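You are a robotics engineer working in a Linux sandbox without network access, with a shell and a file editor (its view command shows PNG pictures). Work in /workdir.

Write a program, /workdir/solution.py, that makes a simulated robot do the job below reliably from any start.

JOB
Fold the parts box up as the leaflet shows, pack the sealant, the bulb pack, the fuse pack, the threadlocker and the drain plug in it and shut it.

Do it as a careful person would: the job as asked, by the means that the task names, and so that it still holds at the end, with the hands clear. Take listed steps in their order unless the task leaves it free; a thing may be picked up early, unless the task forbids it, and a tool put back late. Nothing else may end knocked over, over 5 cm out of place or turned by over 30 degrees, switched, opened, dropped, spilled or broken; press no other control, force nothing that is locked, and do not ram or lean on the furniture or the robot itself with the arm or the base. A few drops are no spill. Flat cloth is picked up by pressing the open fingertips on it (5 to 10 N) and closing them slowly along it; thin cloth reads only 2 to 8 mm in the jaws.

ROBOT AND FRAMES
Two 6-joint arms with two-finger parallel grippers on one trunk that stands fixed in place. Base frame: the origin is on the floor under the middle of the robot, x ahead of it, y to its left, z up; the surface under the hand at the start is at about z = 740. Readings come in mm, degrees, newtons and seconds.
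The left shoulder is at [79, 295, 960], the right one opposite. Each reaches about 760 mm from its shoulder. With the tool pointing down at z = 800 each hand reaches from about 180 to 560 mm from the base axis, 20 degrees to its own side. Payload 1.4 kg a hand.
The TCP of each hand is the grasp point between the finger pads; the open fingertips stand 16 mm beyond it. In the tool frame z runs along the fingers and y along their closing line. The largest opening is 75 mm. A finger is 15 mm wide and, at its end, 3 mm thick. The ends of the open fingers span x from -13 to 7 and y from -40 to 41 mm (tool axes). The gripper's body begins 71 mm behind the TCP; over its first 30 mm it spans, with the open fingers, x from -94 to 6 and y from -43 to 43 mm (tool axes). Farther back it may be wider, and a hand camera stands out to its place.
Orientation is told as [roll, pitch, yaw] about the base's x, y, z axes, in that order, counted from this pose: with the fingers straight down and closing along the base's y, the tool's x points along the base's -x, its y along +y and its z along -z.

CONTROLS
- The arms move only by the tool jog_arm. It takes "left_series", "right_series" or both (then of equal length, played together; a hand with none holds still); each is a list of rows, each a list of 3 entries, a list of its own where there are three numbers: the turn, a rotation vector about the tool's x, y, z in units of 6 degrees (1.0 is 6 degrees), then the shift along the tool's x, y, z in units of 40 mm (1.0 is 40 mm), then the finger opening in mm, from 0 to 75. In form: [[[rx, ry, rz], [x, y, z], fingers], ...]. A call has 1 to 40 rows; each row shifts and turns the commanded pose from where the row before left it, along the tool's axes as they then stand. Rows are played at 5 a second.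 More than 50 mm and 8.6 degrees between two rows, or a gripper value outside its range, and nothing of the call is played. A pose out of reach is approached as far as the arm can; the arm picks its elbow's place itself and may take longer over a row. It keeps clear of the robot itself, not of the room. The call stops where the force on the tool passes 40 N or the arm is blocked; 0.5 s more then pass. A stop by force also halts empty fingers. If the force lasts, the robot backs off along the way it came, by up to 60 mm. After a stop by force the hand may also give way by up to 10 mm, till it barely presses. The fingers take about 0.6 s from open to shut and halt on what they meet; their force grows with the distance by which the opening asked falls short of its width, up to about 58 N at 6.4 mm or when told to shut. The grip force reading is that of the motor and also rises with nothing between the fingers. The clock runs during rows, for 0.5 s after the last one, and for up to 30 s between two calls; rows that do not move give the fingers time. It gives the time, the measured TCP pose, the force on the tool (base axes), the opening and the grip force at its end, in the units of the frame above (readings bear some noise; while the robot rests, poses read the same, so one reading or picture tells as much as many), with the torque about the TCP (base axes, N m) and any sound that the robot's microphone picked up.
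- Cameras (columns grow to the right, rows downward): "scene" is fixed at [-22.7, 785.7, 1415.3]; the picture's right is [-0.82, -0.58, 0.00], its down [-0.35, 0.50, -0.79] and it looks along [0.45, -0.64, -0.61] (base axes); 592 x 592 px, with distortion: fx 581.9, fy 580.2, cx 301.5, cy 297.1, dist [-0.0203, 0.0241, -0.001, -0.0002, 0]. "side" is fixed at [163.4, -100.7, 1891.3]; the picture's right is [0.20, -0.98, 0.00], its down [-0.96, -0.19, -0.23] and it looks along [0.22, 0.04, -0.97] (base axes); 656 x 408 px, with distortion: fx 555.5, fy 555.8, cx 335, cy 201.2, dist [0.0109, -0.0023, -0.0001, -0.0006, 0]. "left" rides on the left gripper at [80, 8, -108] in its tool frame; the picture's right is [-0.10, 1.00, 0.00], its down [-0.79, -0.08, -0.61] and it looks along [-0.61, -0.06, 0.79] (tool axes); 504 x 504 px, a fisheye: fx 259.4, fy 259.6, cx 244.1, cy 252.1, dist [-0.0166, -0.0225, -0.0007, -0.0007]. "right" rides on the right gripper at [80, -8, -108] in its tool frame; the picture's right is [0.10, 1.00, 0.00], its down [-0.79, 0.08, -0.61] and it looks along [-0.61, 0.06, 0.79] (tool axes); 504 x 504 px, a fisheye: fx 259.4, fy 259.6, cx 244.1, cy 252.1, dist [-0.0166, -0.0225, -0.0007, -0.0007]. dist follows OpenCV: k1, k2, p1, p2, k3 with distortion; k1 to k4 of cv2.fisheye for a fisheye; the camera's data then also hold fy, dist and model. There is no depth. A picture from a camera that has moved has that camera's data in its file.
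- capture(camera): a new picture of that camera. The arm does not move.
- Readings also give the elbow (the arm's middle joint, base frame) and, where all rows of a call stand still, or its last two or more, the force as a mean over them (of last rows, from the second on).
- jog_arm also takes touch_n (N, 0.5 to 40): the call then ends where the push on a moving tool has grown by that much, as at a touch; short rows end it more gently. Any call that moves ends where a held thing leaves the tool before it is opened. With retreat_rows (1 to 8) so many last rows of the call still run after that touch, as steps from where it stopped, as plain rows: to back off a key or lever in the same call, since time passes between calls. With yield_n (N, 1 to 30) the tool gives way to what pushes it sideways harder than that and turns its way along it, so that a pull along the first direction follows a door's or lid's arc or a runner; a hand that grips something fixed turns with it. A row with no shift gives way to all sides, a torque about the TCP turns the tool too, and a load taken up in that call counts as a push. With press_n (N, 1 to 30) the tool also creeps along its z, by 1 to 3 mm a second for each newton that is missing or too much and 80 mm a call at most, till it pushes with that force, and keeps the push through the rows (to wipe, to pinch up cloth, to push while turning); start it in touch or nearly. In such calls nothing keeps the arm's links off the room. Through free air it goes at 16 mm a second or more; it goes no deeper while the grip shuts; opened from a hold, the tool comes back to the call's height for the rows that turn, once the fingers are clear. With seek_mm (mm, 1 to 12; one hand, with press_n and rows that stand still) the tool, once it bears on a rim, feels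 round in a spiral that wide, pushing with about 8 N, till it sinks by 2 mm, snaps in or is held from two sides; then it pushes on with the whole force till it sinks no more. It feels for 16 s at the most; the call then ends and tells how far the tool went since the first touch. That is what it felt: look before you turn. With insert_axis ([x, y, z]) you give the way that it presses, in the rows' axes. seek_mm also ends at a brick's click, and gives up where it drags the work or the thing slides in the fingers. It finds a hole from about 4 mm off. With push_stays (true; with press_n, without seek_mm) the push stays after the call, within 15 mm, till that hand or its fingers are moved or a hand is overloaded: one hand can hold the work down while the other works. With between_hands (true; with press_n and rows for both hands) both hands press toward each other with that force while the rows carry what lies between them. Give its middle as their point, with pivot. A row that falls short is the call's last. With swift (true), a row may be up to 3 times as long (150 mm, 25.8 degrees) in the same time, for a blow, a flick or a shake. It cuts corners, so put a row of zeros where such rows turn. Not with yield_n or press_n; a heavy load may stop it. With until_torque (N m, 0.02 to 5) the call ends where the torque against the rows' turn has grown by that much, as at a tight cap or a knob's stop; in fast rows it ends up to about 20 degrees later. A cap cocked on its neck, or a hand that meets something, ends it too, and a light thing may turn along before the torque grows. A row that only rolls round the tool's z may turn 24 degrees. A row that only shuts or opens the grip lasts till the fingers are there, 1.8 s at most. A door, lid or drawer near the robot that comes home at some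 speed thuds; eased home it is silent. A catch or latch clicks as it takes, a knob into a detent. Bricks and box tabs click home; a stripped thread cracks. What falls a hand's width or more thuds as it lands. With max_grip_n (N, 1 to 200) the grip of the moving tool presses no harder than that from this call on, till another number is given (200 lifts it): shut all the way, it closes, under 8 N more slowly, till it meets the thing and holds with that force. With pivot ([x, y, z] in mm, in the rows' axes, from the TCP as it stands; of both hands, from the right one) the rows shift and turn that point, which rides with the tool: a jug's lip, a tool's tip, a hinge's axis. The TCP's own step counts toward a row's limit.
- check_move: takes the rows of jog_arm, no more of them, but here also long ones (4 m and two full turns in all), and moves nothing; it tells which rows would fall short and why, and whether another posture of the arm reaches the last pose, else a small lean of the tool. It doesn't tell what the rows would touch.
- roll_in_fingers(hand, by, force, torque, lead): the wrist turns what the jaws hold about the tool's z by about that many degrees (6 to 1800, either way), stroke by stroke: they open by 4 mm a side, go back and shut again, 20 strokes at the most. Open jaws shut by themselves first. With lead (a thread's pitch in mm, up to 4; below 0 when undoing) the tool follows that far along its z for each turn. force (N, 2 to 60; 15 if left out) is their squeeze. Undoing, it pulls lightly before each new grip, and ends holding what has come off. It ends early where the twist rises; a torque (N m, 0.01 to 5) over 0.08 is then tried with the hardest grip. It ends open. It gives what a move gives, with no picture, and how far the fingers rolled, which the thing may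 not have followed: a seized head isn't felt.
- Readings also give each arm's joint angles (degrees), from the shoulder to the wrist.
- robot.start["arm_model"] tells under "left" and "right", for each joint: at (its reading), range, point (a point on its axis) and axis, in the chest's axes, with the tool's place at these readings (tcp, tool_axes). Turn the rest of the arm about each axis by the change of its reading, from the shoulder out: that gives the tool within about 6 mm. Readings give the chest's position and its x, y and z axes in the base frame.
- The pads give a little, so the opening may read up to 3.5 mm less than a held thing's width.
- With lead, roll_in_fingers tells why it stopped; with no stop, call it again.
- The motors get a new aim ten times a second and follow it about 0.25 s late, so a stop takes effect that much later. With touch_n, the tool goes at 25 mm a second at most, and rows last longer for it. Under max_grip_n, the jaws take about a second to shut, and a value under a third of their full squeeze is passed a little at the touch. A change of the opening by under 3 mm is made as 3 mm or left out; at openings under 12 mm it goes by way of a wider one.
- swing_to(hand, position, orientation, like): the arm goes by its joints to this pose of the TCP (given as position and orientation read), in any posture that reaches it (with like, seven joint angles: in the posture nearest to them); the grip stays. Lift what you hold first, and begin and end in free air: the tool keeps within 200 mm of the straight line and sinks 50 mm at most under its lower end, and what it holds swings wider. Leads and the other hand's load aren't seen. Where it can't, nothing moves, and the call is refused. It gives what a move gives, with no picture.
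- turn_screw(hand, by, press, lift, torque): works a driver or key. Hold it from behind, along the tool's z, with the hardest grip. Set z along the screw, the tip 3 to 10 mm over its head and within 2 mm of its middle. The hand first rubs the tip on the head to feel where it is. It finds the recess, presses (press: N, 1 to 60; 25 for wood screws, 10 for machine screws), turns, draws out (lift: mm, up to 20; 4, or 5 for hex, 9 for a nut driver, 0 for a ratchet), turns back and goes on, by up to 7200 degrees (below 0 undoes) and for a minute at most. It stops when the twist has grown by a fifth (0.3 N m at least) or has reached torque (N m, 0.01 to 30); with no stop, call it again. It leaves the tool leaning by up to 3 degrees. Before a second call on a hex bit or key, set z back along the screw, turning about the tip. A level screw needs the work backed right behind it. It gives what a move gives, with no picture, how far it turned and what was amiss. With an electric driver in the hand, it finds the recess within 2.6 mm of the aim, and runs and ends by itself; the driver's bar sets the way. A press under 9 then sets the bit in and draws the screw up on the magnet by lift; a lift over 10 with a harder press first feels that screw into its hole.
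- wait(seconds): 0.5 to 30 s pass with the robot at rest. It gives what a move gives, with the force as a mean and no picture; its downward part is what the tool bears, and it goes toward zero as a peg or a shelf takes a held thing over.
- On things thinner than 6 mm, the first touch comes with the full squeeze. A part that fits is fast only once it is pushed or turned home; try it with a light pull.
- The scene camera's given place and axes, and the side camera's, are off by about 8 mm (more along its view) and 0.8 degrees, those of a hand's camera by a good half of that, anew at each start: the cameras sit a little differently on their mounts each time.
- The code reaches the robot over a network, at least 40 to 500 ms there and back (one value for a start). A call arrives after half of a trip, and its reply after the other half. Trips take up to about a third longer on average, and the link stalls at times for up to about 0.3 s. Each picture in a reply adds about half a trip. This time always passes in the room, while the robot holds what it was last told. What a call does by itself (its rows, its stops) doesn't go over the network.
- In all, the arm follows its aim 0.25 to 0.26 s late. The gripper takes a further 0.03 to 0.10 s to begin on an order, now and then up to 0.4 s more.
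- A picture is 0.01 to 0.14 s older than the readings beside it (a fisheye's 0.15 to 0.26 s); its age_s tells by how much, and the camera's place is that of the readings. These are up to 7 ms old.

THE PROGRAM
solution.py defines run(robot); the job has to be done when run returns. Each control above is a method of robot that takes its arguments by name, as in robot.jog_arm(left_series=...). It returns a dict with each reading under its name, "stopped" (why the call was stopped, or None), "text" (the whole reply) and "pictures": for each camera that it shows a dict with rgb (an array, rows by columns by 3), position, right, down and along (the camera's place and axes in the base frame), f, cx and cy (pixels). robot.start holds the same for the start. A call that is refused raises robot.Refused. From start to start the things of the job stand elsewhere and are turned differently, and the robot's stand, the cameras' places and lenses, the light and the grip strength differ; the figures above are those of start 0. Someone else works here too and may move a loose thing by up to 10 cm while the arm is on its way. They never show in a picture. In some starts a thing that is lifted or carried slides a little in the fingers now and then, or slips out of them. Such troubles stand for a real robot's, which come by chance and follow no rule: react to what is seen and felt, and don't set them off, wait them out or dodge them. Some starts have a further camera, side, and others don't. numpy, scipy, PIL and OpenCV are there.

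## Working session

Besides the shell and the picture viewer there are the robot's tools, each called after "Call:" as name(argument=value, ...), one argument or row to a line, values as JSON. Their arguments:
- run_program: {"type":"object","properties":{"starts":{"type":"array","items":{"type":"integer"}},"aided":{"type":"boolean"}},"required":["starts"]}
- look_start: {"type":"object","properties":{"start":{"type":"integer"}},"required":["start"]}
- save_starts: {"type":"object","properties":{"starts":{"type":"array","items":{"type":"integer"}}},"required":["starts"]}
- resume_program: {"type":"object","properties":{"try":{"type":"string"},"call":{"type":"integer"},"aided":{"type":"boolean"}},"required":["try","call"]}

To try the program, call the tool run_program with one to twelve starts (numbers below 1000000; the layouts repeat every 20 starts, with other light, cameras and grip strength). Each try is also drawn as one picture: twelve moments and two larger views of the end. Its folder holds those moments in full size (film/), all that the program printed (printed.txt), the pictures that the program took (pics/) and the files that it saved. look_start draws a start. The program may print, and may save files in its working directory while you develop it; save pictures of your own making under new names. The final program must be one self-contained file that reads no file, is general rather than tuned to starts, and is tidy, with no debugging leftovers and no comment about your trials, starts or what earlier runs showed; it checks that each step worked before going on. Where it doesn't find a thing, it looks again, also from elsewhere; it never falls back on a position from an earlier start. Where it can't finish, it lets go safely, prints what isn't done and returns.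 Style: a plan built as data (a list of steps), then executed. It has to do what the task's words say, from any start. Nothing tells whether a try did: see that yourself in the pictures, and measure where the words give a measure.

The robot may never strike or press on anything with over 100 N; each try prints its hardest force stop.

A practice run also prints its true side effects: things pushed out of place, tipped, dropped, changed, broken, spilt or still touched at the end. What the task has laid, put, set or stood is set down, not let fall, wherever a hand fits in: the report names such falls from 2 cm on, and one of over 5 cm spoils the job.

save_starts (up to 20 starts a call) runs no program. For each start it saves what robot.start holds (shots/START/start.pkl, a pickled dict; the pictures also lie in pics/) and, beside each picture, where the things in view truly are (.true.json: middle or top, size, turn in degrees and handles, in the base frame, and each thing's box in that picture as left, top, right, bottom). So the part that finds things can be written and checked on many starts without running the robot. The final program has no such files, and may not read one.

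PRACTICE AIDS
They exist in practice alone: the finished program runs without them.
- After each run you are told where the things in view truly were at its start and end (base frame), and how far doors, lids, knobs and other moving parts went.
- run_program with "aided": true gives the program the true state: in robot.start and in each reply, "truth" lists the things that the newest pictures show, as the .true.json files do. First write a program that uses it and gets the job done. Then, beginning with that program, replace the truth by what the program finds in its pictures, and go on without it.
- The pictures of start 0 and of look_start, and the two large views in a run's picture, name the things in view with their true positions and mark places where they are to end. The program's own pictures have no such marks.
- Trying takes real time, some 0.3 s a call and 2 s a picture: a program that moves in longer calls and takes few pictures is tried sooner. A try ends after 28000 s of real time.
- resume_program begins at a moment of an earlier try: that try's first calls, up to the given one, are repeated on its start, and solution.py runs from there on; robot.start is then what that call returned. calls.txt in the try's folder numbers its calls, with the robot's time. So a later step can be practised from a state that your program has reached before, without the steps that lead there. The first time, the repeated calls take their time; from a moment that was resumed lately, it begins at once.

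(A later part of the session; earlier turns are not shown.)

```bash
cd /workdir; cat dev/dry2.py; cat src/p4_motion.py
```

```text
from dj import *
from gr1 import layout
STANDS={17:(516,-9,-2),9:(558,9,13),1:(573,-84,0),3:(585,-123,5),14:(588,126,-1),0:(600,120,14),16:(600,33,-16),5:(636,150,10),4:(657,0,0),18:(699,0,0),2:(708,0,0),10:(717,0,0)}
EDGE={18:288,2:240,5:240,10:240}
NOM={'wall top':20,'far side':(20,93),'near side':(20,93),'far wing':(20,98),'near wing':(20,98),'flap':(18,67)}
def dry(st,stop=None):
    I=layout(st);r=Fake(st);tap=Tap(r);tap.clock=0;tap.n=0;job=Job(tap);b=job.bench
    def survey():
        t=I['parts box'];P=frame(rz(t['yaw']),[*t['centre'][:2],740])
        if abs(t['yaw'])>90: P=P@np.diag([-1.,1,1,1])
        for a in b.arms.values(): b.go_to(a,*LOOKOUT)
        b.box=Box(P);x,y,w=STANDS.get(st,(720,0,0));b.fixtures=stand_blocks(frame(rz(w),(x,y,740)));b.table_edge=EDGE.get(st,189)
        b.things.update({n:frame(rz(I[n]['yaw']),[*I[n]['centre'][:2],740])@frame(None,KINDS[n].grip*X) for n in KINDS if n in I});checked(b)
    b.survey=survey;b.measure=lambda *a:None;Packer.look_for=lambda *a:None;Packer.holds=lambda *a:True;Packer.check_packed=lambda *a:None
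    oc=Packer.carry;od=Packer.draw_nearer
    def carry(s,name,c,goal): print('  carry',name[:4],c.arm.name[0],c.pitch,c.roll,r1(s.things[name][:2,3]),'->',r1(goal[:2,3]));return oc(s,name,c,goal)
    def draw(s,name): a=r1(s.things[name][:2,3]);od(s,name);print('  draw',name[:4],a,r1(s.things[name][:2,3]))
    Packer.carry=carry;Packer.draw_nearer=draw;t=time.time()
    for i,step in enumerate(PLAN[:stop]):
        try:
            if isinstance(step,Chore):
                if step.how and step.how[0] not in b.things: continue
                getattr(job,step.action)(*step.how)
                if i==1: print('==',st,'station',r1(b.box.pose[:2,3]))
                continue
            if step.action is Folder.lift_lid or 1: job.fold(step)
        except Trouble as e: print('  TROUBLE',i,step.title,e,[(f.name,f.lineno) for f in traceback.extract_tb(e.__traceback__)][2:5]);job.recover()
        if isinstance(step,Chore): continue
        A=b.box.angles;n=step.how.get('name')
        if step.action is Folder.break_crease: A[n]=20
        elif step.action is Folder.fold_over:
            A[n]={'flap':67}.get(n,95)
            if 'side' in n: A[n[:-4]+'front ear']=A[n[:-4]+'back ear']=-40
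        elif step.action is Folder.fold_ear: A[f"{step.how['side']} {step.how['end']} ear"]=87
        else: A.update({'raise_front':{'front wall':49,'inner wall':24},'break_wall_top':{'front wall':54,'inner wall':31},'roll_front':LOCKED,'lift_lid':{'back wall':15},'raise_back':{'back wall':41,'lid':10},'shut_lid':{'back wall':88,'lid':92,'flap':90}}.get(step.action.__name__,{}))
    job.finish();Packer.carry=oc;Packer.draw_nearer=od;print('  robot',round(r.t),'cpu',round(time.time()-t))
if __name__=='__main__':
    for st in sys.argv[1:]: dry(int(st))
# ---------------------------------------------------------------- moving the arms

# A waypoint: the true pose, the opening, the force to put on the work at the tool's point `at`,
# and a set-off of the joints on top of that.
Way = namedtuple("Way", "pose opening force at trim", defaults=(None, (0, 0, 0), fingertip(), 0))
ROW_LIMIT = (48, 8.3)
NO_BALLS = np.zeros((0, 4))
FRICTION = vec(0.27, 0.64, 0.64, 0.5, 0.5, 0.35)        # how far each joint trails its command


def read_pose(reply, name):
    roll, pitch, yaw = reply[name + "_orientation"]
    return frame(rz(yaw) @ ry(pitch) @ rx(roll) @ FINGERS_DOWN, reply[name + "_position"])


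class Arm:
    """One arm. Its joints are soft, so each command is set off for friction and for the force wanted."""

    def __init__(self, name, reply):
        self.name, self.side = name, SIDE[name]
        self.told_camera = inverse(read_pose(reply, name)) @ camera_pose(reply["pictures"][name])
        self.usual = joints_for(self.side, frame(FINGERS_DOWN, (345, 295 * self.side, 935)))[0]
        self.set_errors(np.zeros(15))
        self.heading = np.zeros(6)                      # which way each joint last went
        self.lean = np.zeros(6)                         # joint set-off that makes the force
        self.opening = 75.0
        self.load = NO_BALLS                            # balls round what it carries, in the tool frame
        self.note(reply)
        self.sent = read_pose(reply, name)
        self.aim = self.pose

    def set_errors(self, errors):
        """Takes the joints' offsets, the camera's on its mount and the tool's shift in the usual posture."""
        self.errors, self.offsets, self.camera = errors, errors[:6], self.told_camera @ small_move(errors[6:12])
        self.root = errors[12:] + (forward(self.side, self.usual) - forward(self.side, self.usual + self.offsets))[:3, 3]

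    def note(self, reply):
        self.read = joints_for(self.side, read_pose(reply, self.name))[0]
        self.force = np.array(reply[self.name + "_contact_force"])
        self.width = reply[self.name + "_grip_width"]

    def pose_at(self, q):
        return shifted(forward(self.side, q), self.root)

    def balls_at(self, q, opening):
        return arm_balls(self.side, q, opening) + (*self.root, 0)

    @property
    def pose(self):
        return self.pose_at(self.read + self.offsets)

    def balls(self):
        return self.balls_at(self.read + self.offsets, self.width)

    def room_at_chest(self, q, opening):
        """How far the arm stays from where the robot, going by its own readings, would stop it."""
        balls = arm_balls(self.side, q - self.offsets, opening)
        gripper, rest = np.split(balls, [FINGER_BALL_COUNT + 9])
        return min(gap_to_block(gripper, *CHEST_PLATE) - 20, gap_to_block(rest, *CHEST_PLATE) - 13)

    def off_chest(self, target, opening):
        """The nearest command ahead of this one that the robot does not stop for its chest's sake."""
        for ahead in range(0, 40, 2):
            if self.room_at_chest(joints_for(self.side, shifted(target, ahead * X))[0] + self.offsets, opening) > 0:
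                break
        return shifted(target, ahead * X)

    def reach(self, pose):
        """The true joint angles for a pose, and how far they stay from their ends."""
        return joints_for(self.side, shifted(pose, -self.root))

    def miss(self, way):
        return norm(apply(self.pose, way.at) - apply(way.pose, way.at))

    def joints(self, pose):
        q, margin = self.reach(pose)
        if margin < 0.5:
            raise Trouble(f"the {self.name} arm does not reach {np.round(pose[:3, 3])}")
        return q

    def commands(self, ways, step, rotation):
        """The poses and openings to command along the waypoints; the arm's aim moves on to the last one."""
        aim, lean, opening, heading, last = self.aim, self.lean, self.opening, self.heading, self.sent
        previous, commands = self.reach(aim)[0] + lean, []
        for way in ways:
            torque = jacobian(self.side, self.joints(way.pose), way.at).T @ np.asarray(way.force, float)
            new_lean = np.degrees(torque / JOINT_STIFFNESS) + way.trim
            new_opening = opening if way.opening is None else min(75, way.opening)
            if new_opening > opening and opening == self.opening < self.width - 4:
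                opening = max(new_opening, self.width)  # out of a grip the fingers open at once
            count = max(steps_between(aim, way.pose, step, rotation), math.ceil(abs(new_lean - lean).max() / 2.5))
            for k, pose in enumerate(between(aim, way.pose, count, way.at), 1):
                q = self.joints(pose) + lean + (new_lean - lean) * k / count
                heading = np.clip(heading + (q - previous) / 0.15, -1, 1)
                previous = q
                command = np.clip(q - self.offsets + heading * FRICTION, *(JOINT_RANGE + (1, -1)).T)
                command[2] = max(command[2], ELBOW_BEND + 12)
                fingers = float(opening + (new_opening - opening) * k / count)
                target = self.off_chest(forward(self.side, command), max(fingers, self.width))
                commands += [(part, fingers) for part in between(last, target, steps_between(last, target, *ROW_LIMIT))]
                last = target
            aim, lean, opening = way.pose, new_lean, new_opening
        self.aim, self.lean, self.opening, self.heading = aim, lean, opening, heading
        return commands or [(last, float(opening))]

    def way_back(self, pose, fingers):
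        return [(part, float(fingers)) for part in between(self.sent, pose, steps_between(self.sent, pose, 20, 4))]

    def row(self, pose, fingers):
        move, self.sent = inverse(self.sent) @ pose, pose
        return [(turn_of(move[:3, :3]) / 6).tolist(), (move[:3, 3] / 40).tolist(), fingers]


class Hands:
    """Both arms and the link to the robot."""

    def __init__(self, robot):
        self.robot = robot
        self.arms = {name: Arm(name, robot.start) for name in SIDE}
        self.heard = ""

    def other(self, arm):
        return self.arms["left" if arm.name == "right" else "right"]

    def note(self, reply):
        for arm in self.arms.values():
            arm.note(reply)
        self.heard += str(reply.get("heard") or "")

    def play(self, queues, **options):
        """Plays up to 40 commands an arm. Gives why it was cut short, if it was."""
        series = {arm.name + "_series": [arm.row(*command) for command in queue] for arm, queue in queues.items()}
        try:
            reply = self.robot.jog_arm(**series, **options)
            short = next((str(reply[key]) for key in reply if "out of reach" in key), None)
        except self.robot.Refused as refusal:
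            reply, short = self.robot.wait(seconds=0.5), str(refusal)
        self.note(reply)
        if reply["stopped"]:                            # the robot now aims both arms at where they are
            pressing = {arm: arm.sent for arm in self.arms.values() if arm not in queues and arm.lean.any()}
            for arm in self.arms.values():
                arm.sent = read_pose(reply, arm.name)
            for arm, wanted in pressing.items():
                self.play({arm: arm.way_back(wanted, arm.opening)})
        elif short:
            for arm in queues:
                self.aim_anew(arm, reply)
        return reply["stopped"] or short

    def aim_anew(self, arm, reply):
        """Has the robot aim an arm at where it is, so that the next rows start from a known pose."""
        arm.sent = read_pose(reply, arm.name)
        with suppress(self.robot.Refused):
            self.robot.swing_to(hand=arm.name, position=reply[arm.name + "_position"],
                                orientation=reply[arm.name + "_orientation"])

    def move(self, paths, step=8.0, rotation=5.0, still=0, **options):
        """Takes each arm along its waypoints, `step` mm a row, then stands for `still` rows."""
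        queues = {arm: arm.commands(ways, step, rotation) for arm, ways in paths.items()}
        while any(queues.values()):
            count = max(map(len, queues.values())) + still
            queues, still = {arm: queue + queue[-1:] * (count - len(queue)) for arm, queue in queues.items()}, 0
            why = self.play({arm: queue[:40] for arm, queue in queues.items()}, **options)
            row = re.search(r"row (\d+)", why or "")
            if not why:
                queues = {arm: queue[40:] for arm, queue in queues.items()}
            elif "left the tool" in why and row and not any(len(arm.load) for arm in queues):
                done = int(row[1])
                queues = {arm: arm.way_back(*queue[done - 1]) + queue[done:] for arm, queue in queues.items()}
            else:
                for arm in queues:
                    arm.aim, arm.lean, arm.heading = arm.pose, np.zeros(6), np.zeros(6)
                raise Trouble(f"a move was cut short: {why}")

    def track(self, arm, ways, within=2.5, times=3, trim=0, **options):
        """Goes from waypoint to waypoint and works off what the arm falls short of each; gives the set-off reached."""
        for way in ways:
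            for _ in range(times):
                self.move({arm: [way._replace(trim=trim)]}, **options)
                trim = trim + 0.8 * (arm.joints(way.pose) - arm.read - arm.offsets)
                if arm.miss(way) < within:
                    break
        return trim
```

```bash
cd /workdir/dev; cat ed.py; cat > e90.py <<'EOF'
from ed import *
sub('p7','''    def parking_places(self, name):
        """Free places off the work, handy to pick from, the nearest first."""''','''    def parking_places(self, name, lane):
        """Free places off the work and off the lane, handy to pick from, the nearest first."""''')
sub('p7','''                if (self.gap_to_work(name, pose) > 8 and self.bench.gap_to_things(balls, name) > 26
                        and self.bench.gap_to_fixtures(balls) > 40 and self.grip(arm, name, pose, USUAL_PITCH, 0)[0] > 6):''',
'''                if (self.gap_to_work(name, pose) > 8 and self.bench.gap_to_things(balls, name) > 26
                        and (lane is None or gap_to_balls(balls, lane) > 26) and self.bench.gap_to_fixtures(balls) > 40
                        and self.grip(arm, name, pose, USUAL_PITCH, 0)[0] > 6):''')
sub('p7','''    def look_for(self, arm, name):
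        """Finds a thing again: from where the hand is, from higher up, and then from all round."""
        bench, here = self.bench, self.things[name][:3, 3]
        near = Grid(here[:2] - 150, here[:2] + 150, 2.5)
        views = [view_of(bench.shoot(arm))]
        if bench.spot(name, views, near):
            return
        bench.go_to(arm, np.clip(here[0] - 30, 300, 420), np.clip(here[1] * arm.side, 60, 460), 190, 0, 25, 0)
        views.append(view_of(bench.shoot(arm)))
        if not (bench.spot(name, views[1:], near) or bench.spot(name, high_views(bench.tour(SECOND_TOUR)), FAR_TABLE)):
            raise Trouble(f"the {name} is not to be seen")
''','''    def look_for(self, arm, name, from_here=True):
        """Finds a thing again: from where the hand is, from higher up, and then from all round."""
        bench, here = self.bench, self.things[name][:3, 3]
        near = Grid(here[:2] - 150, here[:2] + 150, 2.5)
        if from_here and bench.spot(name, [view_of(bench.shoot(arm))], near):
            return
        bench.go_to(arm, np.clip(here[0] - 30, 300, 420), np.clip(here[1] * arm.side, 60, 460), 190, 0, 25, 0)
        if not (bench.spot(name, [view_of(bench.shoot(arm))], near)
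                or bench.spot(name, high_views(bench.tour(SECOND_TOUR)), FAR_TABLE)):
            raise Trouble(f"the {name} is not to be seen")

    def check_neighbours(self, arm, name):
        """Looks whether the things round one still lie where they did."""
        here = self.things[name][:3, 3]
        for other, pose in list(self.things.items()):
            if other != name and norm(pose[:3, 3] - here) < 160 and not self.in_box(pose):
                self.look_for(arm, other, from_here=False)
''')
sub('p7','''            raise Trouble(f"the fingers do not get down beside the {name}")''','''            bench.back_off(arm)
            self.check_neighbours(arm, name)
            raise Trouble(f"the fingers do not get down beside the {name}")''')
sub('p7','''        return -9 < arm.width - KINDS[name].width < 4''','''        kind = KINDS[name]
        return min(kind.width - 9, kind.height - 4) < arm.width < max(kind.width, kind.height) + 4''')
sub('p7','''        def worth(hook, shift):
            poses = (hook.pose, self.over(arm, hook.pose, pose), shifted(hook.pose, shift))
            balls = np.vstack([self.balls_of(name, shifted(pose, shift * share + 8 * Z)) for share in (0.25, 0.5, 0.75, 1)])
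''','''        def lane(shift):
            return np.vstack([self.balls_of(name, shifted(pose, shift * share + 8 * Z)) for share in np.linspace(0.2, 1, 7)])

        def worth(hook, shift):
            poses, balls = (hook.pose, self.over(arm, hook.pose, pose), shifted(hook.pose, shift)), lane(shift)
''')
sub('p7','''        hand = self.go_over(arm, name, hook.pose)
        if hand is not None:''','''        for other in [other for other in self.things if other != name]:
            if gap_to_block(lane(shift), *thing_block(other, self.things[other])) < 8 and self.park(other, lane(shift)):
                return
        hand = self.go_over(arm, name, hook.pose)
        if hand is not None:''')
sub('p7','''            self.look_for(arm, name)

    def set_aside(self, name, picks):
        """Brings a thing a step nearer to a handy place."""
        for _, place in zip(range(12 * bool(picks)), self.parking_places(name)):
            if carry := self.best_carry(name, picks, place):
                if self.carry(name, carry, place):
                    self.look_for(carry.arm, name)
                return
        self.draw_nearer(name)
''','''            self.look_for(arm, name)
            self.check_neighbours(arm, name)

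    def park(self, name, lane=None):
        """Goes to carry a thing to a parking place. Tells whether there is a way to."""
        picks = self.picks(name)
        for _, place in zip(range(12 * bool(picks)), self.parking_places(name, lane)):
            if carry := self.best_carry(name, picks, place):
                if self.carry(name, carry, place):
                    self.look_for(carry.arm, name)
                return True
        return False

    def set_aside(self, name):
        """Brings a thing a step nearer to a handy place."""
        if not self.park(name):
            self.draw_nearer(name)
''')
sub('p7','''            options = [(name, self.picks(name)) for name in self.in_the_way()]
            if options:
                self.set_aside(*max(options, key=lambda option: len(option[1])))''','''            if names := self.in_the_way():
                self.set_aside(max(names, key=lambda name: len(self.picks(name))))''')
sub('p7','''        for _ in range(6):
            picks = self.picks(name)
            carry = self.best_carry(name, picks, self.slot(name))''','''        for _ in range(8):
            carry = self.best_carry(name, self.picks(name), self.slot(name))''')
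sub('p7','''                self.set_aside(name, picks)''','''                self.set_aside(name)''')
EOF
python e90.py; sed -i 's/Packer.look_for=lambda \*a:None/Packer.look_for=lambda *a,**k:None/' dry2.py; time python dry2.py 0
```

```text
import glob
def sub(part,a,b,n=1):
    p=glob.glob(f'/workdir/src/{part}_*.py')[0] if not part.startswith('/') else part;s=open(p).read()
    assert s.count(a)>=1,(part,a[:60]);assert n is None or s.count(a)==n,(part,s.count(a),a[:60])
    open(p,'w').write(s.replace(a,b))
def cut(part,a,z,b):
    """replaces from a up to (not including) z"""
    p=glob.glob(f'/workdir/src/{part}_*.py')[0] if not part.startswith('/') else part;s=open(p).read()
    i=s.index(a);j=s.index(z,i+1);open(p,'w').write(s[:i]+b+s[j:])
  carry seal r 18 0 [486, -311] -> [485, -385]
  carry drai l 18 0 [497, 384] -> [500, 430]
  carry bulb r 18 0 [421, -202] -> [365, -385]
  carry fuse r 18 0 [570, -217] -> [560, -460]
== 0 station [372, -33]
  tight right break_wall_top 1539 {'box': (5, '')}
  tight right break_wall_top 1540 {'box': (5, '')}
  tight right roll_front 1564 {'box': (1, '')}
  tight right roll_front 1564 {'box': (-1, '')}
  tight right roll_front 1564 {'box': (-4, '')}
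  tight right roll_front 1564 {'box': (-1, '')}
  tight right roll_front 1564 {'box': (3, '')}
  tight right roll_front 1564 {'box': (2, '')}
  tight right roll_front 1565 {'box': (-2, '')}
  tight right hook_tabs 1577 {'box': (3, '')}
  tight right hook_tabs 1578 {'box': (-3, '')}
  tight right hook_tabs 1580 {'box': (6, '')}
  tight right hook_tabs 1582 {'box': (-4, '')}
  tight right hook_tabs 1583 {'box': (4, '')}
  carry seal r 18 0 [485, -385] -> [359, 21]
  carry bulb r 18 0 [365, -385] -> [378, -54]
  carry fuse r 18 0 [560, -460] -> [323, -53]
  carry drai l 18 0 [500, 430] -> [395, 430]
  draw thre [590, 493] [590, 493]
  draw thre [590, 493] [473, 415]
  carry thre l 18 0 [473, 415] -> [427, -28]
  carry drai l 18 0 [395, 430] -> [326, -14]
  tight left shut_lid 1653 {'box': (-11, '')}
  robot 1072 cpu 23
real	0m23.655s
user	0m23.760s
sys	0m0.039s
```

```bash
cd /workdir/dev; cat cracks.py; cat ck1.py; ls ../runs/084_start21; cat ../runs/084_start21/printed.txt | head -20
```

```text
from lg import *
import os
R={}
for d in sorted(sum((glob.glob('/workdir/runs/'+p+'*') for p in sys.argv[2:]),[])):
    if not os.path.exists(d+'/log2.pkl'): continue
    L=load2(d.split('/')[-1])
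    for i,(n,k,r) in L.items():
        if n=='jog_arm' and k['at'].startswith('break_crease') and k.get('max_grip_n',200)<100:
            h='left' if 'left_series' in k else 'right';j=i
            while j in L and L[j][0]!='capture': j+=1
            if j not in L or 'spans' not in L[j][1]: continue
            name=list(L[j][1]['spans'])[0];P=PANELS[name];B=inverse(k['extra']['box'].pose);o=[]
            for c in range(i-1,j-1):
                a=arms_of(L[c][1],L[c][2])[h];f=apply(B@a.pose,[fingertip(1,a.width),fingertip(-1,a.width)]);u=(f-P.hinge)@P.outward;s=np.argsort(u);F=B[:3,:3]@a.force
                o.append(f"{u[s[0]]:5.1f} {u[s[1]]-P.length:5.1f} z{f[s[0],2]:4.1f} dz{f[s[1],2]-f[s[0],2]:4.1f} w{a.width:.0f} g{L[c][2][h+'_finger_force']:2.0f} F{F@P.outward:3.0f}")
            T=Box(k['extra']['box'].pose);g=truth_into(T,L[j][2].get('truth',[]))
            R.setdefault(name,[]).append(f"{d[14:].replace('_start','.'):7s}"+' |'.join(o[int(os.environ.get('K',1)):])+f" -> {g.get(name,-1):.0f}")
for n in R:
    if short(n) in sys.argv[1].split(','): print(n);print('\n'.join(R[n]))
from dj import *
def probe(job,name='near side',role='front',along=-60,yaw=90,pitch=0,press=27,inward=0.27,grip=17,behind=9,first=-3.5,stages=((3,),(6,),(9,),(12,),(12,),(12,),(15,18),(21,24),(27,30),(33,36),(39,42))):
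    self=job.folder;arm=self.arms[role];b=job.bench;tap=b.hands.robot
    b.go_to(b.hands.other(arm),*PARKED)
    panel = PANELS[name]
    out, axis = panel.outward, fold_axis(name)
    span = panel.length + behind
    inner = -np.sign(rz(yaw)[:, 1] @ out)
    point = panel.hinge + abs(axis) * along - behind * out + Z * (CARD / 2 - 1)
    def rolled(by, opening, height=0, force=0, command=None):
        at = fingertip(inner, opening) + vec(6 * (pitch > 0), 0, 0)
        pose = about(point, axis, by + first) @ hand_pose(point, yaw, pitch, at=at)
        return self.way(shifted(pose, Z * height), opening if command is None else command, -force * (Z + inward * out), at)
    def tell(tag):
        r=tap.log[-1][2];B=inverse(b.box.pose);f=apply(B@arm.pose,[fingertip(inner,arm.width),fingertip(-inner,arm.width)]);u=(f-panel.hinge)@out
        F=B[:3,:3]@arm.force;g=r[arm.name+'_finger_force']
        c=tap.capture(camera=arm.name);T=Box(b.box.pose);got=truth_into(T,c['truth'])
        print(f"{tag}: in {u[0]:.1f} z{f[0,2]:.1f} out {u[1]-panel.length:.1f} z{f[1,2]:.1f} w{arm.width} g{g:.0f} F{F@out:.0f},{F[2]:.0f} -> {got.get(name,-99):.1f} #{tap.n}")
    wide, tight = min(75, span + 7), span - 3
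    b.approach(arm, lambda: rolled(6, wide, 35))
    b.move(arm, rolled(6, wide, 9), step=20)
    b.move(arm, rolled(4, wide), rolled(0, wide, force=press), step=4);tell('down')
    b.move(arm, rolled(0, tight, force=press, command=0), still=4, max_grip_n=grip);tell('shut')
    for st in stages:
        b.move(arm, *(rolled(by, tight, force=press, command=0) for by in st), step=12);tell(st[-1])
        if arm.width<35: break
    angle=st[-1]
    b.move(arm, rolled(angle, tight, force=press, command=wide), rolled(angle, wide), rolled(max(0,angle - 10), wide, 50), step=15, still=2, max_grip_n=200);tell('end')
calls.txt
film.png
printed.txt
solution.py
While trying to make room and bring the blank near: the fingers do not get down beside the fuse pack.
While trying to lift the far side: a move was cut short: stopped in row 3 (right hand): the force on the tool passed its limit at 40 N (the readings are from after the stop); the commanded pose is now the measured one.
Not done: lift the far side; lift the far wing; lift the flap; fold up the far side; lift the near wing; lift the near side; fold up the near side; turn in the far back ear; turn in the near back ear; turn in the far front ear; turn in the near front ear; raise the front wall; break the crease of the wall top; roll the inner wall in; press the tabs home; fold up the near wing; fold up the far wing; fold up the flap; pack the sealant; pack the bulb pack; pack the fuse pack; pack the threadlocker; pack the drain plug; lift the lid; fold up the back wall; tuck the lid in; press the lid home
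```

```bash
cd /workdir/dev; K=0 python cracks.py FS 081 083 085 087 2>&1 | tail -30
```

```text
far side
081.12 -11.5   4.0 z-1.7 dz-4.4 w69 g 0 F -6 |-10.7  -5.6 z-3.2 dz-3.3 w59 g15 F  3 |-14.9 -30.7 z-8.2 dz31.1 w49 g16 F  8 -> 17
081.13 -14.3   1.1 z 2.1 dz-4.8 w69 g 0 F -7 |-13.3  -6.2 z-0.2 dz-3.1 w61 g14 F  3 |-11.0 -27.8 z-4.6 dz31.6 w48 g14 F  8 -> 18
081.18 -14.9   0.1 z 0.2 dz-4.8 w69 g 0 F -5 |-14.1  -3.7 z-1.4 dz-3.5 w64 g12 F -0 | -9.7 -38.7 z-2.5 dz20.7 w32 g 0 F  8 -> 15
081.7  -11.7   4.1 z-0.2 dz-4.5 w69 g 0 F -7 | -8.8  -5.9 z-2.2 dz-3.0 w56 g11 F  4 |-14.1 -29.6 z-6.9 dz31.1 w49 g11 F  7 -> 17
081.8  -11.8   3.5 z-1.2 dz-4.1 w69 g 0 F -5 |-12.8  -4.7 z-2.7 dz-3.5 w62 g14 F  0 |-12.6 -28.6 z-5.9 dz31.2 w49 g14 F  7 -> 17
081.9  -12.1   3.3 z 0.5 dz-4.2 w69 g 0 F -3 |-11.9  -5.4 z-1.1 dz-3.2 w60 g15 F  6 |-12.8 -29.2 z-5.2 dz31.3 w48 g16 F  8 -> 17
083.14 -12.8   2.7 z 0.3 dz-4.9 w69 g 0 F -5 |-11.9  -6.4 z-2.1 dz-3.3 w59 g14 F  5 |-12.2 -28.4 z-5.9 dz31.4 w49 g15 F  7 -> 18
083.16 -12.5   3.0 z 1.0 dz-4.6 w69 g 0 F -4 | -9.2  -6.8 z-1.6 dz-3.1 w56 g15 F  5 |-11.0 -27.7 z-4.6 dz31.5 w48 g14 F  9 -> 17
083.18 -13.9   1.1 z 0.7 dz-4.7 w69 g 0 F -4 |-12.2  -5.6 z-1.4 dz-3.3 w60 g11 F  6 |-11.9 -47.7 z-2.6 dz14.2 w23 g 0 F  3 -> 15
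083.19 -14.3   1.0 z 2.0 dz-4.9 w69 g 0 F -6 |-10.8  -6.6 z 0.3 dz-3.3 w58 g17 F  5 |-11.9 -27.9 z-5.4 dz31.8 w49 g11 F  9 -> 17
083.2  -11.0   4.0 z-2.2 dz-4.1 w69 g 0 F -6 | -9.9  -5.2 z-3.7 dz-2.9 w58 g15 F  6 |-14.4 -30.5 z-6.6 dz31.2 w49 g14 F  7 -> 17
083.4  -12.3   3.1 z 1.2 dz-4.4 w69 g 0 F -5 |-10.5  -5.4 z-0.7 dz-3.3 w59 g16 F  0 |-10.0 -26.7 z-3.8 dz31.6 w48 g12 F 10 -> 18
085.20 -14.2   1.3 z 1.3 dz-4.7 w69 g 0 F -5 |-11.6  -6.3 z-0.8 dz-3.3 w59 g12 F  1 |-10.4 -26.7 z-2.8 dz31.7 w49 g15 F  9 -> 17
085.21 -10.1   5.4 z-2.5 dz-3.9 w69 g 0 F -5 |-11.6  -2.7 z-4.4 dz-3.2 w62 g11 F  5 |-16.3 -51.7 z-7.5 dz13.9 w23 g 0 F  5 -> 12
085.21 -10.1   5.3 z-3.1 dz-3.6 w69 g 0 F -5 |-11.2  -3.9 z-4.5 dz-3.2 w61 g13 F  5 |-17.9 -34.0 z-9.3 dz30.0 w48 g10 F  6 -> 24
087.21 -11.1   4.5 z-2.3 dz-4.1 w69 g 0 F -5 |-11.9  -3.6 z-4.4 dz-2.9 w62 g16 F  4 |-17.0 -44.7 z-7.7 dz20.3 w33 g 0 F  7 -> 13
```

```bash
cd /workdir/dev; cat > ck2.py <<'EOF'
from dj import *
def probe(job,name='far side',role='front',along=-60,yaw=90,pitch=15,press=27,inward=0.14,grip=17,behind=9,first=-3.5,rate=3,angle=45,still=4):
    self=job.folder;arm=self.arms[role];b=job.bench;tap=b.hands.robot
    b.go_to(b.hands.other(arm),*PARKED)
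    panel = PANELS[name]
    out, axis = panel.outward, fold_axis(name)
    span = panel.length + behind
    inner = -np.sign(rz(yaw)[:, 1] @ out)
    point = panel.hinge + abs(axis) * along - behind * out + Z * (CARD / 2 - 1)
    def rolled(by, opening, height=0, force=0, command=None):
        at = fingertip(inner, opening) + vec(6 * (pitch > 0), 0, 0)
        pose = about(point, axis, by + first) @ hand_pose(point, yaw, pitch, at=at)
        return self.way(shifted(pose, Z * height), opening if command is None else command, -force * (Z + inward * out), at)
    def tell(tag,cap=False):
        r=tap.log[-1][2];B=inverse(b.box.pose);f=apply(B@arm.pose,[fingertip(inner,arm.width),fingertip(-inner,arm.width)]);u=(f-panel.hinge)@out
        F=B[:3,:3]@arm.force;g=r[arm.name+'_finger_force'];o=''
        if cap: c=tap.capture(camera=arm.name);T=Box(b.box.pose);got=truth_into(T,c['truth']);o=f"-> {got.get(name,-99):.1f} moved {r1(T.pose[:2,3]-b.box.pose[:2,3])}"
        print(f"{tag}: in {u[0]:.1f} z{f[0,2]:.1f} out {u[1]-panel.length:.1f} z{f[1,2]:.1f} w{arm.width} g{g:.0f} F{F@out:.0f},{F[2]:.0f} {o}")
    wide, tight = min(75, span + 7), span - 3
    b.approach(arm, lambda: rolled(6, wide, 35))
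    b.move(arm, rolled(6, wide, 9), step=20)
    b.move(arm, rolled(4, wide), rolled(0, wide, force=press), step=4)
    b.move(arm, rolled(0, tight, force=press, command=0), still=still, max_grip_n=grip);tell('shut')
    b.move(arm, *(rolled(by, tight, force=press, command=0) for by in np.linspace(0,angle,round(angle/rate)+1)[1:]), step=30,rotation=8);tell('rolled')
    b.move(arm, rolled(angle, tight, force=press, command=wide), rolled(angle, wide), rolled(max(0,angle - 10), wide, 50), step=15, still=2, max_grip_n=200);tell('end',True)
EOF
cat > mkck.sh <<'EOF'
#!/bin/bash
printf "import sys; sys.path.insert(0,'/workdir/dev')\nfrom ck2 import *\ndef run(robot): dev_run(robot,resume=('$1',$2),plan=lambda j:probe(j,$3),finish=False)\n" > /workdir/solution.py
EOF
chmod +x mkck.sh; ./mkck.sh 085_start21 133 "rate=7.5"; head -5 ../runs/084_start21/calls.txt | cut -c1-200
```

```text
1 2.7 s jog_arm
2 7.0 s jog_arm
3 9.2 s jog_arm
4 9.3 s capture
5 14.4 s jog_arm
```

Call:
resume_program(
  try="085_start21",
  call=133,
  aided=true,
)

```text
start 21: the program ran to its end; ended at 329 s after 8 calls; force stops 0; side effects: none; picture: runs/088_start21/film.png
truly, at the start (base frame, mm): parts box middle [320.0, -111.0, 741.0], turned 9.0 degrees; sealant middle [536.0, -402.0, 751.0], turned 80.0 degrees; parts box inside top [320.0, -110.0, 743.0], turned 9.0 degrees; bulb pack middle [217.0, -377.0, 751.0], turned 62.0 degrees; fuse pack middle [498.0, -258.0, 749.0], turned -137.0 degrees; threadlocker middle [394.0, 454.0, 750.0], turned 131.0 degrees; drain plug middle [405.0, 257.0, 751.0], turned -119.0 degrees; parts box wall top middle [342.0, -248.0, 741.0], turned to -0.0 degrees (shut 90.0, open 0.0); parts box front wall middle [337.0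, -218.0, 741.0], turned to -0.0 degrees (shut 90.0, open 0.0); parts box inner wall middle [347.0, -277.0, 741.0], turned to -0.0 degrees (shut 90.0, open 0.0); parts box left front ear middle [211.0, -238.0, 741.0], turned to -0.0 degrees (shut 90.0, open 0.0); parts box back wall middle [302.0, -5.0, 741.0], turned to -0.0 degrees (shut 90.0, open 0.0); parts box lid middle [286.0, 97.0, 741.0], turned to 0.0 degrees (shut 90.0, open 0.0); parts box left lid wing middle [169.0, 81.0, 741.0], turned to 0.0 degrees (shut 90.0, open 0.0); parts box left back ear middle [176.0, -26.0, 741.0], turned to 0.0 degrees (shut 90.0, open 0.0); parts box left side middle [193.0, -132.0, 741.0], turned to 0.0 degrees (shut 90.0, open 0.0)
truly, at the end (base frame, mm): parts box middle [372.0, -30.0, 742.0], turned 0.0 degrees; sealant middle [536.0, -402.0, 751.0], turned 80.0 degrees; parts box inside top [372.0, -28.0, 743.0], turned 0.0 degrees; bulb pack middle [322.0, -397.0, 751.0], turned -29.0 degrees; fuse pack middle [453.0, -381.0, 749.0], turned 179.0 degrees; threadlocker middle [428.0, 475.0, 750.0], turned 0.0 degrees; drain plug middle [355.0, 414.0, 751.0], turned -119.0 degrees; parts box right front ear middle [498.0, -139.0, 748.0], turned to 0.0 degrees (shut 90.0, open 0.0); parts box right side middle [499.0, -31.0, 748.0], turned to 14.8 degrees (shut 90.0, open 0.0); parts box front wall middle [371.0, -138.0, 742.0], turned to 0.4 degrees (shut 90.0, open 0.0); parts box wall top middle [371.0, -168.0, 742.0], turned to 1.9 degrees (shut 90.0, open 0.0); parts box inner wall middle [371.0, -196.0, 753.0], turned to 21.1 degrees (shut 90.0, open 0.0); leaflet middle [663.0, -80.0, 873.0], turned -90.0 degrees; parts box right back ear middle [500.0,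 76.0, 749.0], turned to 0.6 degrees (shut 90.0, open 0.0); parts box back wall middle [372.0, 78.0, 741.0], turned to -0.0 degrees (shut 90.0, open 0.0); parts box lid flap middle [374.0, 280.0, 741.0], turned to -0.0 degrees (shut 90.0, open 0.0)
truly, parts that move: parts box wall top turns from 90 (shut) to 0 (open) degrees: -0 at the start, -0 to 1.9 on the way, 1.9 at the end; parts box front wall turns from 90 (shut) to 0 (open) degrees: -0 at the start, -0 to 0.5 on the way, 0.4 at the end; parts box inner wall turns from 90 (shut) to 0 (open) degrees: -0 at the start, -0 to 21.1 on the way, 21.1 at the end; parts box left front ear turns from 90 (shut) to 0 (open) degrees: -0 at the start, -0 to -0 on the way, 0 at the end; parts box back wall turns from 90 (shut) to 0 (open) degrees: -0 at the start, -0 to 0.1 on the way, -0 at the end; parts box lid turns from 90 (shut) to 0 (open) degrees: 0 at the start, -0.1 to 0 on the way, -0.1 at the end; parts box left lid wing turns from 90 (shut) to 0 (open) degrees: 0 at the start, 0 to 0 on the way, 0 at the end; parts box left back ear turns from 90 (shut) to 0 (open) degrees: 0 at the start, 0 to 0 on the way, 0 at the end
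shut: in -12.0 z-4.1 out -2.6 z-7.4 w62.9 g15 F5,23 
rolled: in -17.0 z-7.1 out -41.9 z15.2 w36.2 g0 F3,23 
end: in -11.3 z51.3 out -5.8 z87.0 w68.9 g0 F-1,-4 -> 14.8 moved [-1, 1]
fails [] left None t 329
```

```bash
cd /workdir/dev; ./mkck.sh 085_start21 133 "rate=7.5,grip=11"
```

```text
(no output)
```

Call:
resume_program(
  try="085_start21",
  call=133,
  aided=true,
)

```text
start 21: the program ran to its end; ended at 325 s after 6 calls; force stops 1, the hardest at 40 N; side effects: none; picture: runs/089_start21/film.png
truly, at the start (base frame, mm): parts box middle [320.0, -111.0, 741.0], turned 9.0 degrees; sealant middle [536.0, -402.0, 751.0], turned 80.0 degrees; parts box inside top [320.0, -110.0, 743.0], turned 9.0 degrees; bulb pack middle [217.0, -377.0, 751.0], turned 62.0 degrees; fuse pack middle [498.0, -258.0, 749.0], turned -137.0 degrees; threadlocker middle [394.0, 454.0, 750.0], turned 131.0 degrees; drain plug middle [405.0, 257.0, 751.0], turned -119.0 degrees; parts box wall top middle [342.0, -248.0, 741.0], turned to -0.0 degrees (shut 90.0, open 0.0); parts box front wall middle [337.0, -218.0, 741.0], turned to -0.0 degrees (shut 90.0, open 0.0); parts box inner wall middle [347.0, -277.0, 741.0], turned to -0.0 degrees (shut 90.0, open 0.0); parts box left front ear middle [211.0, -238.0, 741.0], turned to -0.0 degrees (shut 90.0, open 0.0); parts box back wall middle [302.0, -5.0, 741.0], turned to -0.0 degrees (shut 90.0, open 0.0); parts box lid middle [286.0, 97.0, 741.0], turned to 0.0 degrees (shut 90.0, open 0.0); parts box left lid wing middle [169.0, 81.0, 741.0], turned to 0.0 degrees (shut 90.0, open 0.0); parts box left back ear middle [176.0, -26.0, 741.0], turned to 0.0 degrees (shut 90.0, open 0.0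); parts box left side middle [193.0, -132.0, 741.0], turned to 0.0 degrees (shut 90.0, open 0.0)
truly, at the end (base frame, mm): parts box middle [369.0, -30.0, 742.0], turned -1.0 degrees; sealant middle [536.0, -402.0, 751.0], turned 80.0 degrees; parts box inside top [369.0, -28.0, 743.0], turned -1.0 degrees; bulb pack middle [322.0, -397.0, 751.0], turned -29.0 degrees; fuse pack middle [453.0, -381.0, 749.0], turned 179.0 degrees; threadlocker middle [428.0, 475.0, 750.0], turned 0.0 degrees; drain plug middle [355.0, 414.0, 751.0], turned -119.0 degrees; parts box right front ear middle [495.0, -139.0, 749.0], turned to 0.0 degrees (shut 90.0, open 0.0); parts box right side middle [497.0, -32.0, 749.0], turned to 16.4 degrees (shut 90.0, open 0.0); parts box front wall middle [368.0, -138.0, 742.0], turned to 0.8 degrees (shut 90.0, open 0.0); parts box wall top middle [367.0, -168.0, 742.0], turned to 1.9 degrees (shut 90.0, open 0.0); parts box inner wall middle [367.0, -195.0, 753.0], turned to 21.0 degrees (shut 90.0, open 0.0); parts box right back ear middle [498.0, 76.0, 749.0], turned to 0.6 degrees (shut 90.0, open 0.0); leaflet middle [663.0, -80.0, 873.0], turned -90.0 degrees; parts box back wall middle [371.0, 78.0, 742.0], turned to 0.0 degrees (shut 90.0, open 0.0); parts box lid flap middle [374.0, 280.0, 741.0], turned to -0.0 degrees (shut 90.0, open 0.0)
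truly, parts that move: parts box wall top turns from 90 (shut) to 0 (open) degrees: -0 at the start, -0 to 1.9 on the way, 1.9 at the end; parts box front wall turns from 90 (shut) to 0 (open) degrees: -0 at the start, -0 to 0.8 on the way, 0.8 at the end; parts box inner wall turns from 90 (shut) to 0 (open) degrees: -0 at the start, -0 to 21.1 on the way, 21 at the end; parts box left front ear turns from 90 (shut) to 0 (open) degrees: -0 at the start, -0 to -0 on the way, 0 at the end; parts box back wall turns from 90 (shut) to 0 (open) degrees: -0 at the start, -0 to 0.1 on the way, 0 at the end; parts box lid turns from 90 (shut) to 0 (open) degrees: 0 at the start, -0.1 to 0 on the way, -0.1 at the end; parts box left lid wing turns from 90 (shut) to 0 (open) degrees: 0 at the start, 0 to 0 on the way, 0 at the end; parts box left back ear turns from 90 (shut) to 0 (open) degrees: 0 at the start, 0 to 0 on the way, 0 at the end
shut: in -9.2 z-4.1 out -3.3 z-7.0 w59.4 g15 F3,22 
e(j,rate=7.5,grip=11),finish=False)
                                                                           ~~~~~^^^^^^^^^^^^^^^^^^^^
  File "/workdir/dev/ck2.py", line 24, in probe
    b.move(arm, *(rolled(by, tight, force=press, command=0) for by in np.linspace(0,angle,round(angle/rate)+1)[1:]), step=30,rotation=8);tell('rolled')
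    ~~~~~~^^^^^^^^^^^^^^^^^^^^^^^^^^^^^^^^^^^^^^^^^^^^^^^^^^^^^^^^^^^^^^^^^^^^^^^^^^^^^^^^^^^^^^^^^^^^^^^^^^^^^^^^^^^^^^^^^^^^^^^^^^^^^^
  File "/tmp/all_3436.py", line 1117, in move
    self.hands.move({arm: ways}, **options)
    ~~~~~~~~~~~~~~~^^^^^^^^^^^^^^^^^^^^^^^^
  File "/tmp/all_3436.py", line 999, in move
    raise Trouble(f"a move was cut short: {why}")
lib.Trouble: a move was cut short: stopped in row 11 (right hand): the force on the tool passed its limit at 40 N (the readings are from after the stop); the commanded pose is now the measured one

fails [] left None t 325
```

```bash
cd /workdir/dev; cat ../src/p45_calib.py; cat sv1.py; cat > ce1.py <<'EOF'
from lg import *
for run in sys.argv[1:]:
    L=load2(run);k=L[60][1]
    for h in('left','right'): print(run,h,np.round(k['extra']['arms'][h]['errors'],1))
EOF
python ce1.py 085_start21 087_start21; sed -n '128,200p' ../runs/084_start21/calls.txt | awk '{printf "%s:%s%s ",$1,$2,substr($4,1,1)}'
```

```text
# ---------------------------------------------------------------- where the hands truly are

Shot = namedtuple("Shot", "arm picture postures")
ERROR_SPREAD = vec(0.5, 0.35, 0.6, 2.2, 1.8, 2.8, 4, 4, 5, 0.3, 0.3, 0.3, 1.3, 1.3, 1.3)
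SHOT_SPREAD = vec(0.8, 0.8, 0.8, 0.25, 0.25, 0.25)
# How far the box's six pose numbers may be off, and how many pixels away its edges are sought in each round.
ROUGH, FINE = ((25, 25, 20, 3, 3, 5), (40, 28, 18, 12, 8, 5, 3)), ((12, 12, 12, 2, 2, 2), (12, 8, 5, 3))


def view_of(shot):
    hand = shot.arm.pose_at(shot.postures[shot.arm][0] + shot.arm.offsets)
    balls = [arm.balls_at(read + arm.offsets, width) for arm, (read, width) in shot.postures.items()]
    return View(shot.picture, hand @ shot.arm.camera, np.vstack([*balls, carried(shot.arm.load, hand)]))


def high_views(shots):
    return [view for view in map(view_of, shots) if view.eye[2] > TABLE + 270]


def sighting(shot, box, leeway, reaches):
    """Where a shot has the box, told in the camera's frame, and the weight to give that. None if it is unclear."""
    view = view_of(shot)
    fit = fit_box(box, view, {"pose": leeway}, reaches)
    if fit.found < 25 or fit.share < 0.7:
        return None
    lever = np.eye(6)
    lever[:3, 3:] = np.radians(np.cross(np.eye(3), fit.box.pose[:3, 3] - view.eye)).T
    scatter = fit.scatter + lever @ np.diag(SHOT_SPREAD ** 2) @ lever.T
    return shot, inverse(view.pose) @ fit.box.pose, np.linalg.inv(np.linalg.cholesky(scatter))


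def find_blank(shots):
    """Roughly where the flat blank lies. Its two ends look much alike from afar, so the edges decide between them."""
    boxes = [search_box(Box(frame(None, (0, 0, TABLE))), high_views(shots), range(yaw - 90, yaw + 90, 4)) for yaw in (0, 180)]
    box = max(boxes, key=lambda box: sum(sighting(shot, box, *ROUGH) is not None for shot in shots))
    return Box(box.pose @ np.diag([np.sign(box.pose[0, 0]), 1, 1, 1]))


def calibrate(arms, shots, box):
    """Finds the arms' errors and the box's place that make all shots agree. Gives the shots that do agree."""
    first = box.pose

    def misses(values):
        box.pose = small_move(vec(*values[:2], 0, 0, 0, values[2]), first[:3, 3]) @ first
        for arm, errors in zip(arms, np.split(values[3:], len(arms))):
            arm.set_errors(errors * ERROR_SPREAD)
        seen = [(shot.arm.pose_at(shot.postures[shot.arm][0] + shot.arm.offsets) @ shot.arm.camera @ pose, weight)
                for shot, pose, weight in sightings]
        return [weight @ vec(*(T - box.pose)[:3, 3], *turn_of(T[:3, :3] @ box.pose[:3, :3].T)) for T, weight in seen]

    values = np.concatenate([np.zeros(3)] + [arm.errors / ERROR_SPREAD for arm in arms])
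    for care in (ROUGH, FINE):
        sightings = list(filter(None, (sighting(shot, box, *care) for shot in shots)))
        values = least_squares(lambda v: np.concatenate([v[:3] / 100, v[3:], *misses(v)]), values,
                               loss="soft_l1", f_scale=2, max_nfev=20).x
        left_over = misses(values)
    return [shot for (shot, _, _), miss in zip(sightings, left_over) if norm(miss) < 6]


"""sv1.py RUN : replays the survey offline"""
from lg import *
def shots_of(run,count=20):
    L=load2(run);caps=[i for i in sorted(L) if L[i][0]=='capture'][:count]
    A=arms_of(L[caps[0]][1]);shots=[]
    for a in A.values(): a.set_errors(np.zeros(15))
    for i in caps:
        n,k,r=L[i];B=arms_of(k);a=A[k['camera']];p=dict(r['pictures'][a.name]);p['rgb']=cv2.imdecode(p['rgb'],1)
        post={A[h]:(B[h].read,B[h].width) for h in A};post[a]=(joints_for(a.side,camera_pose(p)@inverse(a.told_camera))[0],post[a][1])
        shots.append(Shot(a,p,post))
    T=Box(frame());
    for i in caps: truth_into(T,L[i][2].get('truth',[]))
    return A,shots,T
if __name__=='__main__':
    A,shots,T=shots_of(sys.argv[1])
    t=time.time();box=search_box(Box(frame(None,(0,0,TABLE))),high_views(shots),range(0,360,4));print(time.time()-t)
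    print('true',T.pose[:2,3],heading(T.pose),'found',box.pose[:2,3],heading(box.pose))
    box.pose=box.pose@np.diag([np.sign(box.pose[0,0]),1,1,1])
    for s in shots:
        f=fit_box(box,view_of(s),{'pose':(25,25,20,3,3,5)},(40,28,18,12,8,5,3));print(s.arm.name[0],f.found,round(f.share,2),end='; ')
    ok=calibrate(list(A.values()),shots,box);print(len(ok),box.pose[:2,3],heading(box.pose))
    sheet([draw(view_of(s),box,320,str(i)) for i,s in enumerate(shots)],5)
085_start21 left [ 0.1  0.3  0.3 -0.2  1.9 -0.2  2.1  2.6  1.8  0.   0.2  0.1 -0.2  0.6 -0.2]
085_start21 right [-0.1 -0.2  0.8  5.  -1.2 -1.1  2.8  3.2 -5.2 -0.1 -0.1 -0.1  0.2 -0.6  0.1]
087_start21 left [ 0.2  0.3  0.3 -0.2  1.9 -0.2  2.2  2.6  1.9  0.   0.2  0.1 -0.2  0.5 -0.4]
087_start21 right [-0.1 -0.2  0.8  5.  -1.2 -1.1  2.8  3.2 -5.2 -0.1 -0.1 -0.1  0.2 -0.5  0.1]
128:275.1j 129:276.0j 130:277.5j 131:279.2j 132:279.4c 133:287.7j 134:291.3j 135:292.6j 136:294.1j 137:300.7j 138:302.4j 139:302.6c 140:308.9j 141:315.2j 142:315.3c 143:316.8j 144:318.9j 145:320.6j 146:325.4j 147:329.3j 148:329.5c 149:337.4j 150:337.6c 151:339.0j 152:341.1j 153:342.8j 154:346.5j 155:347.9j 156:349.2j 157:350.5j 158:352.4j 159:358.3j 160:358.4c 161:362.1j 162:362.2c 163:363.5j 164:364.6j 165:366.7j 166:368.5j 167:372.3j 168:376.4j 169:376.5c 170:381.6j 171:381.8c 172:386.1j 173:392.0j 174:393.3j 175:394.8j 176:399.0j 177:400.7j 178:400.8c 179:407.1j 180:410.3j 181:410.5c 182:411.9j 183:414.0j 184:416.0j 185:419.7j 186:423.8j 187:424.0c 188:428.8j 189:429.0c 190:432.9j 191:438.7j 192:440.0j 193:441.5j 194:445.2j 195:446.9j 196:447.1c 197:449.5j 198:450.5j 199:451.8j 200:453.4j 
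```

```bash
cd /workdir; cat > solution.py <<'EOF'
def run(robot):
    s=robot.start
    print({k:v for k,v in s.items() if k.startswith('right') and 'elbow' not in k and 'joint' not in k},s['stopped'])
    robot.capture(camera='right')
EOF
```

```text
(no output)
```

Call:
resume_program(
  try="084_start21",
  call=184,
  aided=true,
)

```text
start 21: the program ran to its end; ended at 416 s after 1 calls; force stops 1, the hardest at 40 N; side effects: kit box right side is still touched; picture: runs/090_start21/film.png
truly, at the start (base frame, mm): parts box middle [320.0, -111.0, 741.0], turned 9.0 degrees; sealant middle [536.0, -402.0, 751.0], turned 80.0 degrees; parts box inside top [320.0, -110.0, 743.0], turned 9.0 degrees; bulb pack middle [217.0, -377.0, 751.0], turned 62.0 degrees; fuse pack middle [498.0, -258.0, 749.0], turned -137.0 degrees; threadlocker middle [394.0, 454.0, 750.0], turned 131.0 degrees; drain plug middle [405.0, 257.0, 751.0], turned -119.0 degrees; parts box wall top middle [342.0, -248.0, 741.0], turned to -0.0 degrees (shut 90.0, open 0.0); parts box front wall middle [337.0, -218.0, 741.0], turned to -0.0 degrees (shut 90.0, open 0.0); parts box inner wall middle [347.0, -277.0, 741.0], turned to -0.0 degrees (shut 90.0, open 0.0); parts box left front ear middle [211.0, -238.0, 741.0], turned to -0.0 degrees (shut 90.0, open 0.0); parts box back wall middle [302.0, -5.0, 741.0], turned to -0.0 degrees (shut 90.0, open 0.0); parts box lid middle [286.0, 97.0, 741.0], turned to 0.0 degrees (shut 90.0, open 0.0); parts box left lid wing middle [169.0, 81.0, 741.0], turned to 0.0 degrees (shut 90.0, open 0.0); parts box left back ear middle [176.0, -26.0, 741.0], turned to 0.0 degrees (shut 90.0, open 0.0); parts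 box left side middle [193.0, -132.0, 741.0], turned to 0.0 degrees (shut 90.0, open 0.0)
truly, at the end (base frame, mm): parts box middle [371.0, -36.0, 743.0], turned -1.0 degrees; sealant middle [539.0, -403.0, 751.0], turned 78.0 degrees; parts box inside top [371.0, -34.0, 745.0], turned -1.0 degrees; bulb pack middle [323.0, -397.0, 751.0], turned -28.0 degrees; fuse pack middle [455.0, -382.0, 749.0], turned -180.0 degrees; threadlocker middle [430.0, 475.0, 750.0], turned 0.0 degrees; drain plug middle [357.0, 416.0, 751.0], turned -117.0 degrees; parts box right side middle [499.0, -37.0, 741.0], turned to 0.9 degrees (shut 90.0, open 0.0); parts box right front ear middle [498.0, -145.0, 742.0], turned to 1.1 degrees (shut 90.0, open 0.0); parts box front wall middle [370.0, -144.0, 743.0], turned to 0.2 degrees (shut 90.0, open 0.0); parts box wall top middle [370.0, -174.0, 743.0], turned to 2.4 degrees (shut 90.0, open 0.0); parts box right back ear middle [500.0, 70.0, 742.0], turned to 0.6 degrees (shut 90.0, open 0.0); leaflet middle [663.0, -80.0, 873.0], turned -90.0 degrees; parts box inner wall middle [370.0, -201.0, 754.0], turned to 20.7 degrees (shut 90.0, open 0.0); parts box back wall middle [372.0, 72.0, 743.0], turned to 0.0 degrees (shut 90.0, open 0.0); parts box lid flap middle [374.0, 274.0, 743.0], turned to -0.0 degrees (shut 90.0, open 0.0)
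truly, parts that move: parts box wall top turns from 90 (shut) to 0 (open) degrees: -0 at the start, -0 to 5.5 on the way, 2.4 at the end; parts box front wall turns from 90 (shut) to 0 (open) degrees: -0 at the start, -0.1 to 0.5 on the way, 0.2 at the end; parts box inner wall turns from 90 (shut) to 0 (open) degrees: -0 at the start, -0.1 to 49.5 on the way, 20.7 at the end; parts box left front ear turns from 90 (shut) to 0 (open) degrees: -0 at the start, -0 to -0 on the way, 0 at the end; parts box back wall turns from 90 (shut) to 0 (open) degrees: -0 at the start, -0 to 0.5 on the way, 0 at the end; parts box lid turns from 90 (shut) to 0 (open) degrees: 0 at the start, -0.1 to 0 on the way, 0 at the end; parts box left lid wing turns from 90 (shut) to 0 (open) degrees: 0 at the start, 0 to 0 on the way, 0 at the end; parts box left back ear turns from 90 (shut) to 0 (open) degrees: 0 at the start, 0 to 0 on the way, 0 at the end
{'right_position': [494.9, -75.7, 755.1], 'right_orientation': [-3.3, -15.0, 91.3], 'right_contact_force': [2.3, -0.1, 26.2], 'right_mean force': [0.85, -0.33, 26.78], 'right_moment': [-0.22, 0.0, -0.07], 'right_grip_width': 42.4, 'right_finger_force': 4.5} None
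```

```bash
cd /workdir; ls runs/090_start21/pics runs/090_start21/film | head -30; sed -n '140,186p' runs/090_start21/calls.txt | tail -3
```

```text
runs/090_start21/film:
00_0s.png
01_24s.png
02_41s.png
03_73s.png
04_91s.png
05_138s.png
06_164s.png
07_207s.png
08_243s.png
09_309s.png
10_362s.png
11_416s.png

runs/090_start21/pics:
220_right.json
220_right.png
183 414.0 s jog_arm
184 416.0 s jog_arm
185 416.1 s capture
```

```bash
cd /workdir; python -c "
import cv2
a=cv2.imread('runs/090_start21/pics/220_right.png');b=cv2.resize(a[170:330,165:325],(504,504),interpolation=cv2.INTER_CUBIC)
cv2.imwrite('v/m.png',cv2.hconcat([a,b]))"
```

```text
(no output)
```

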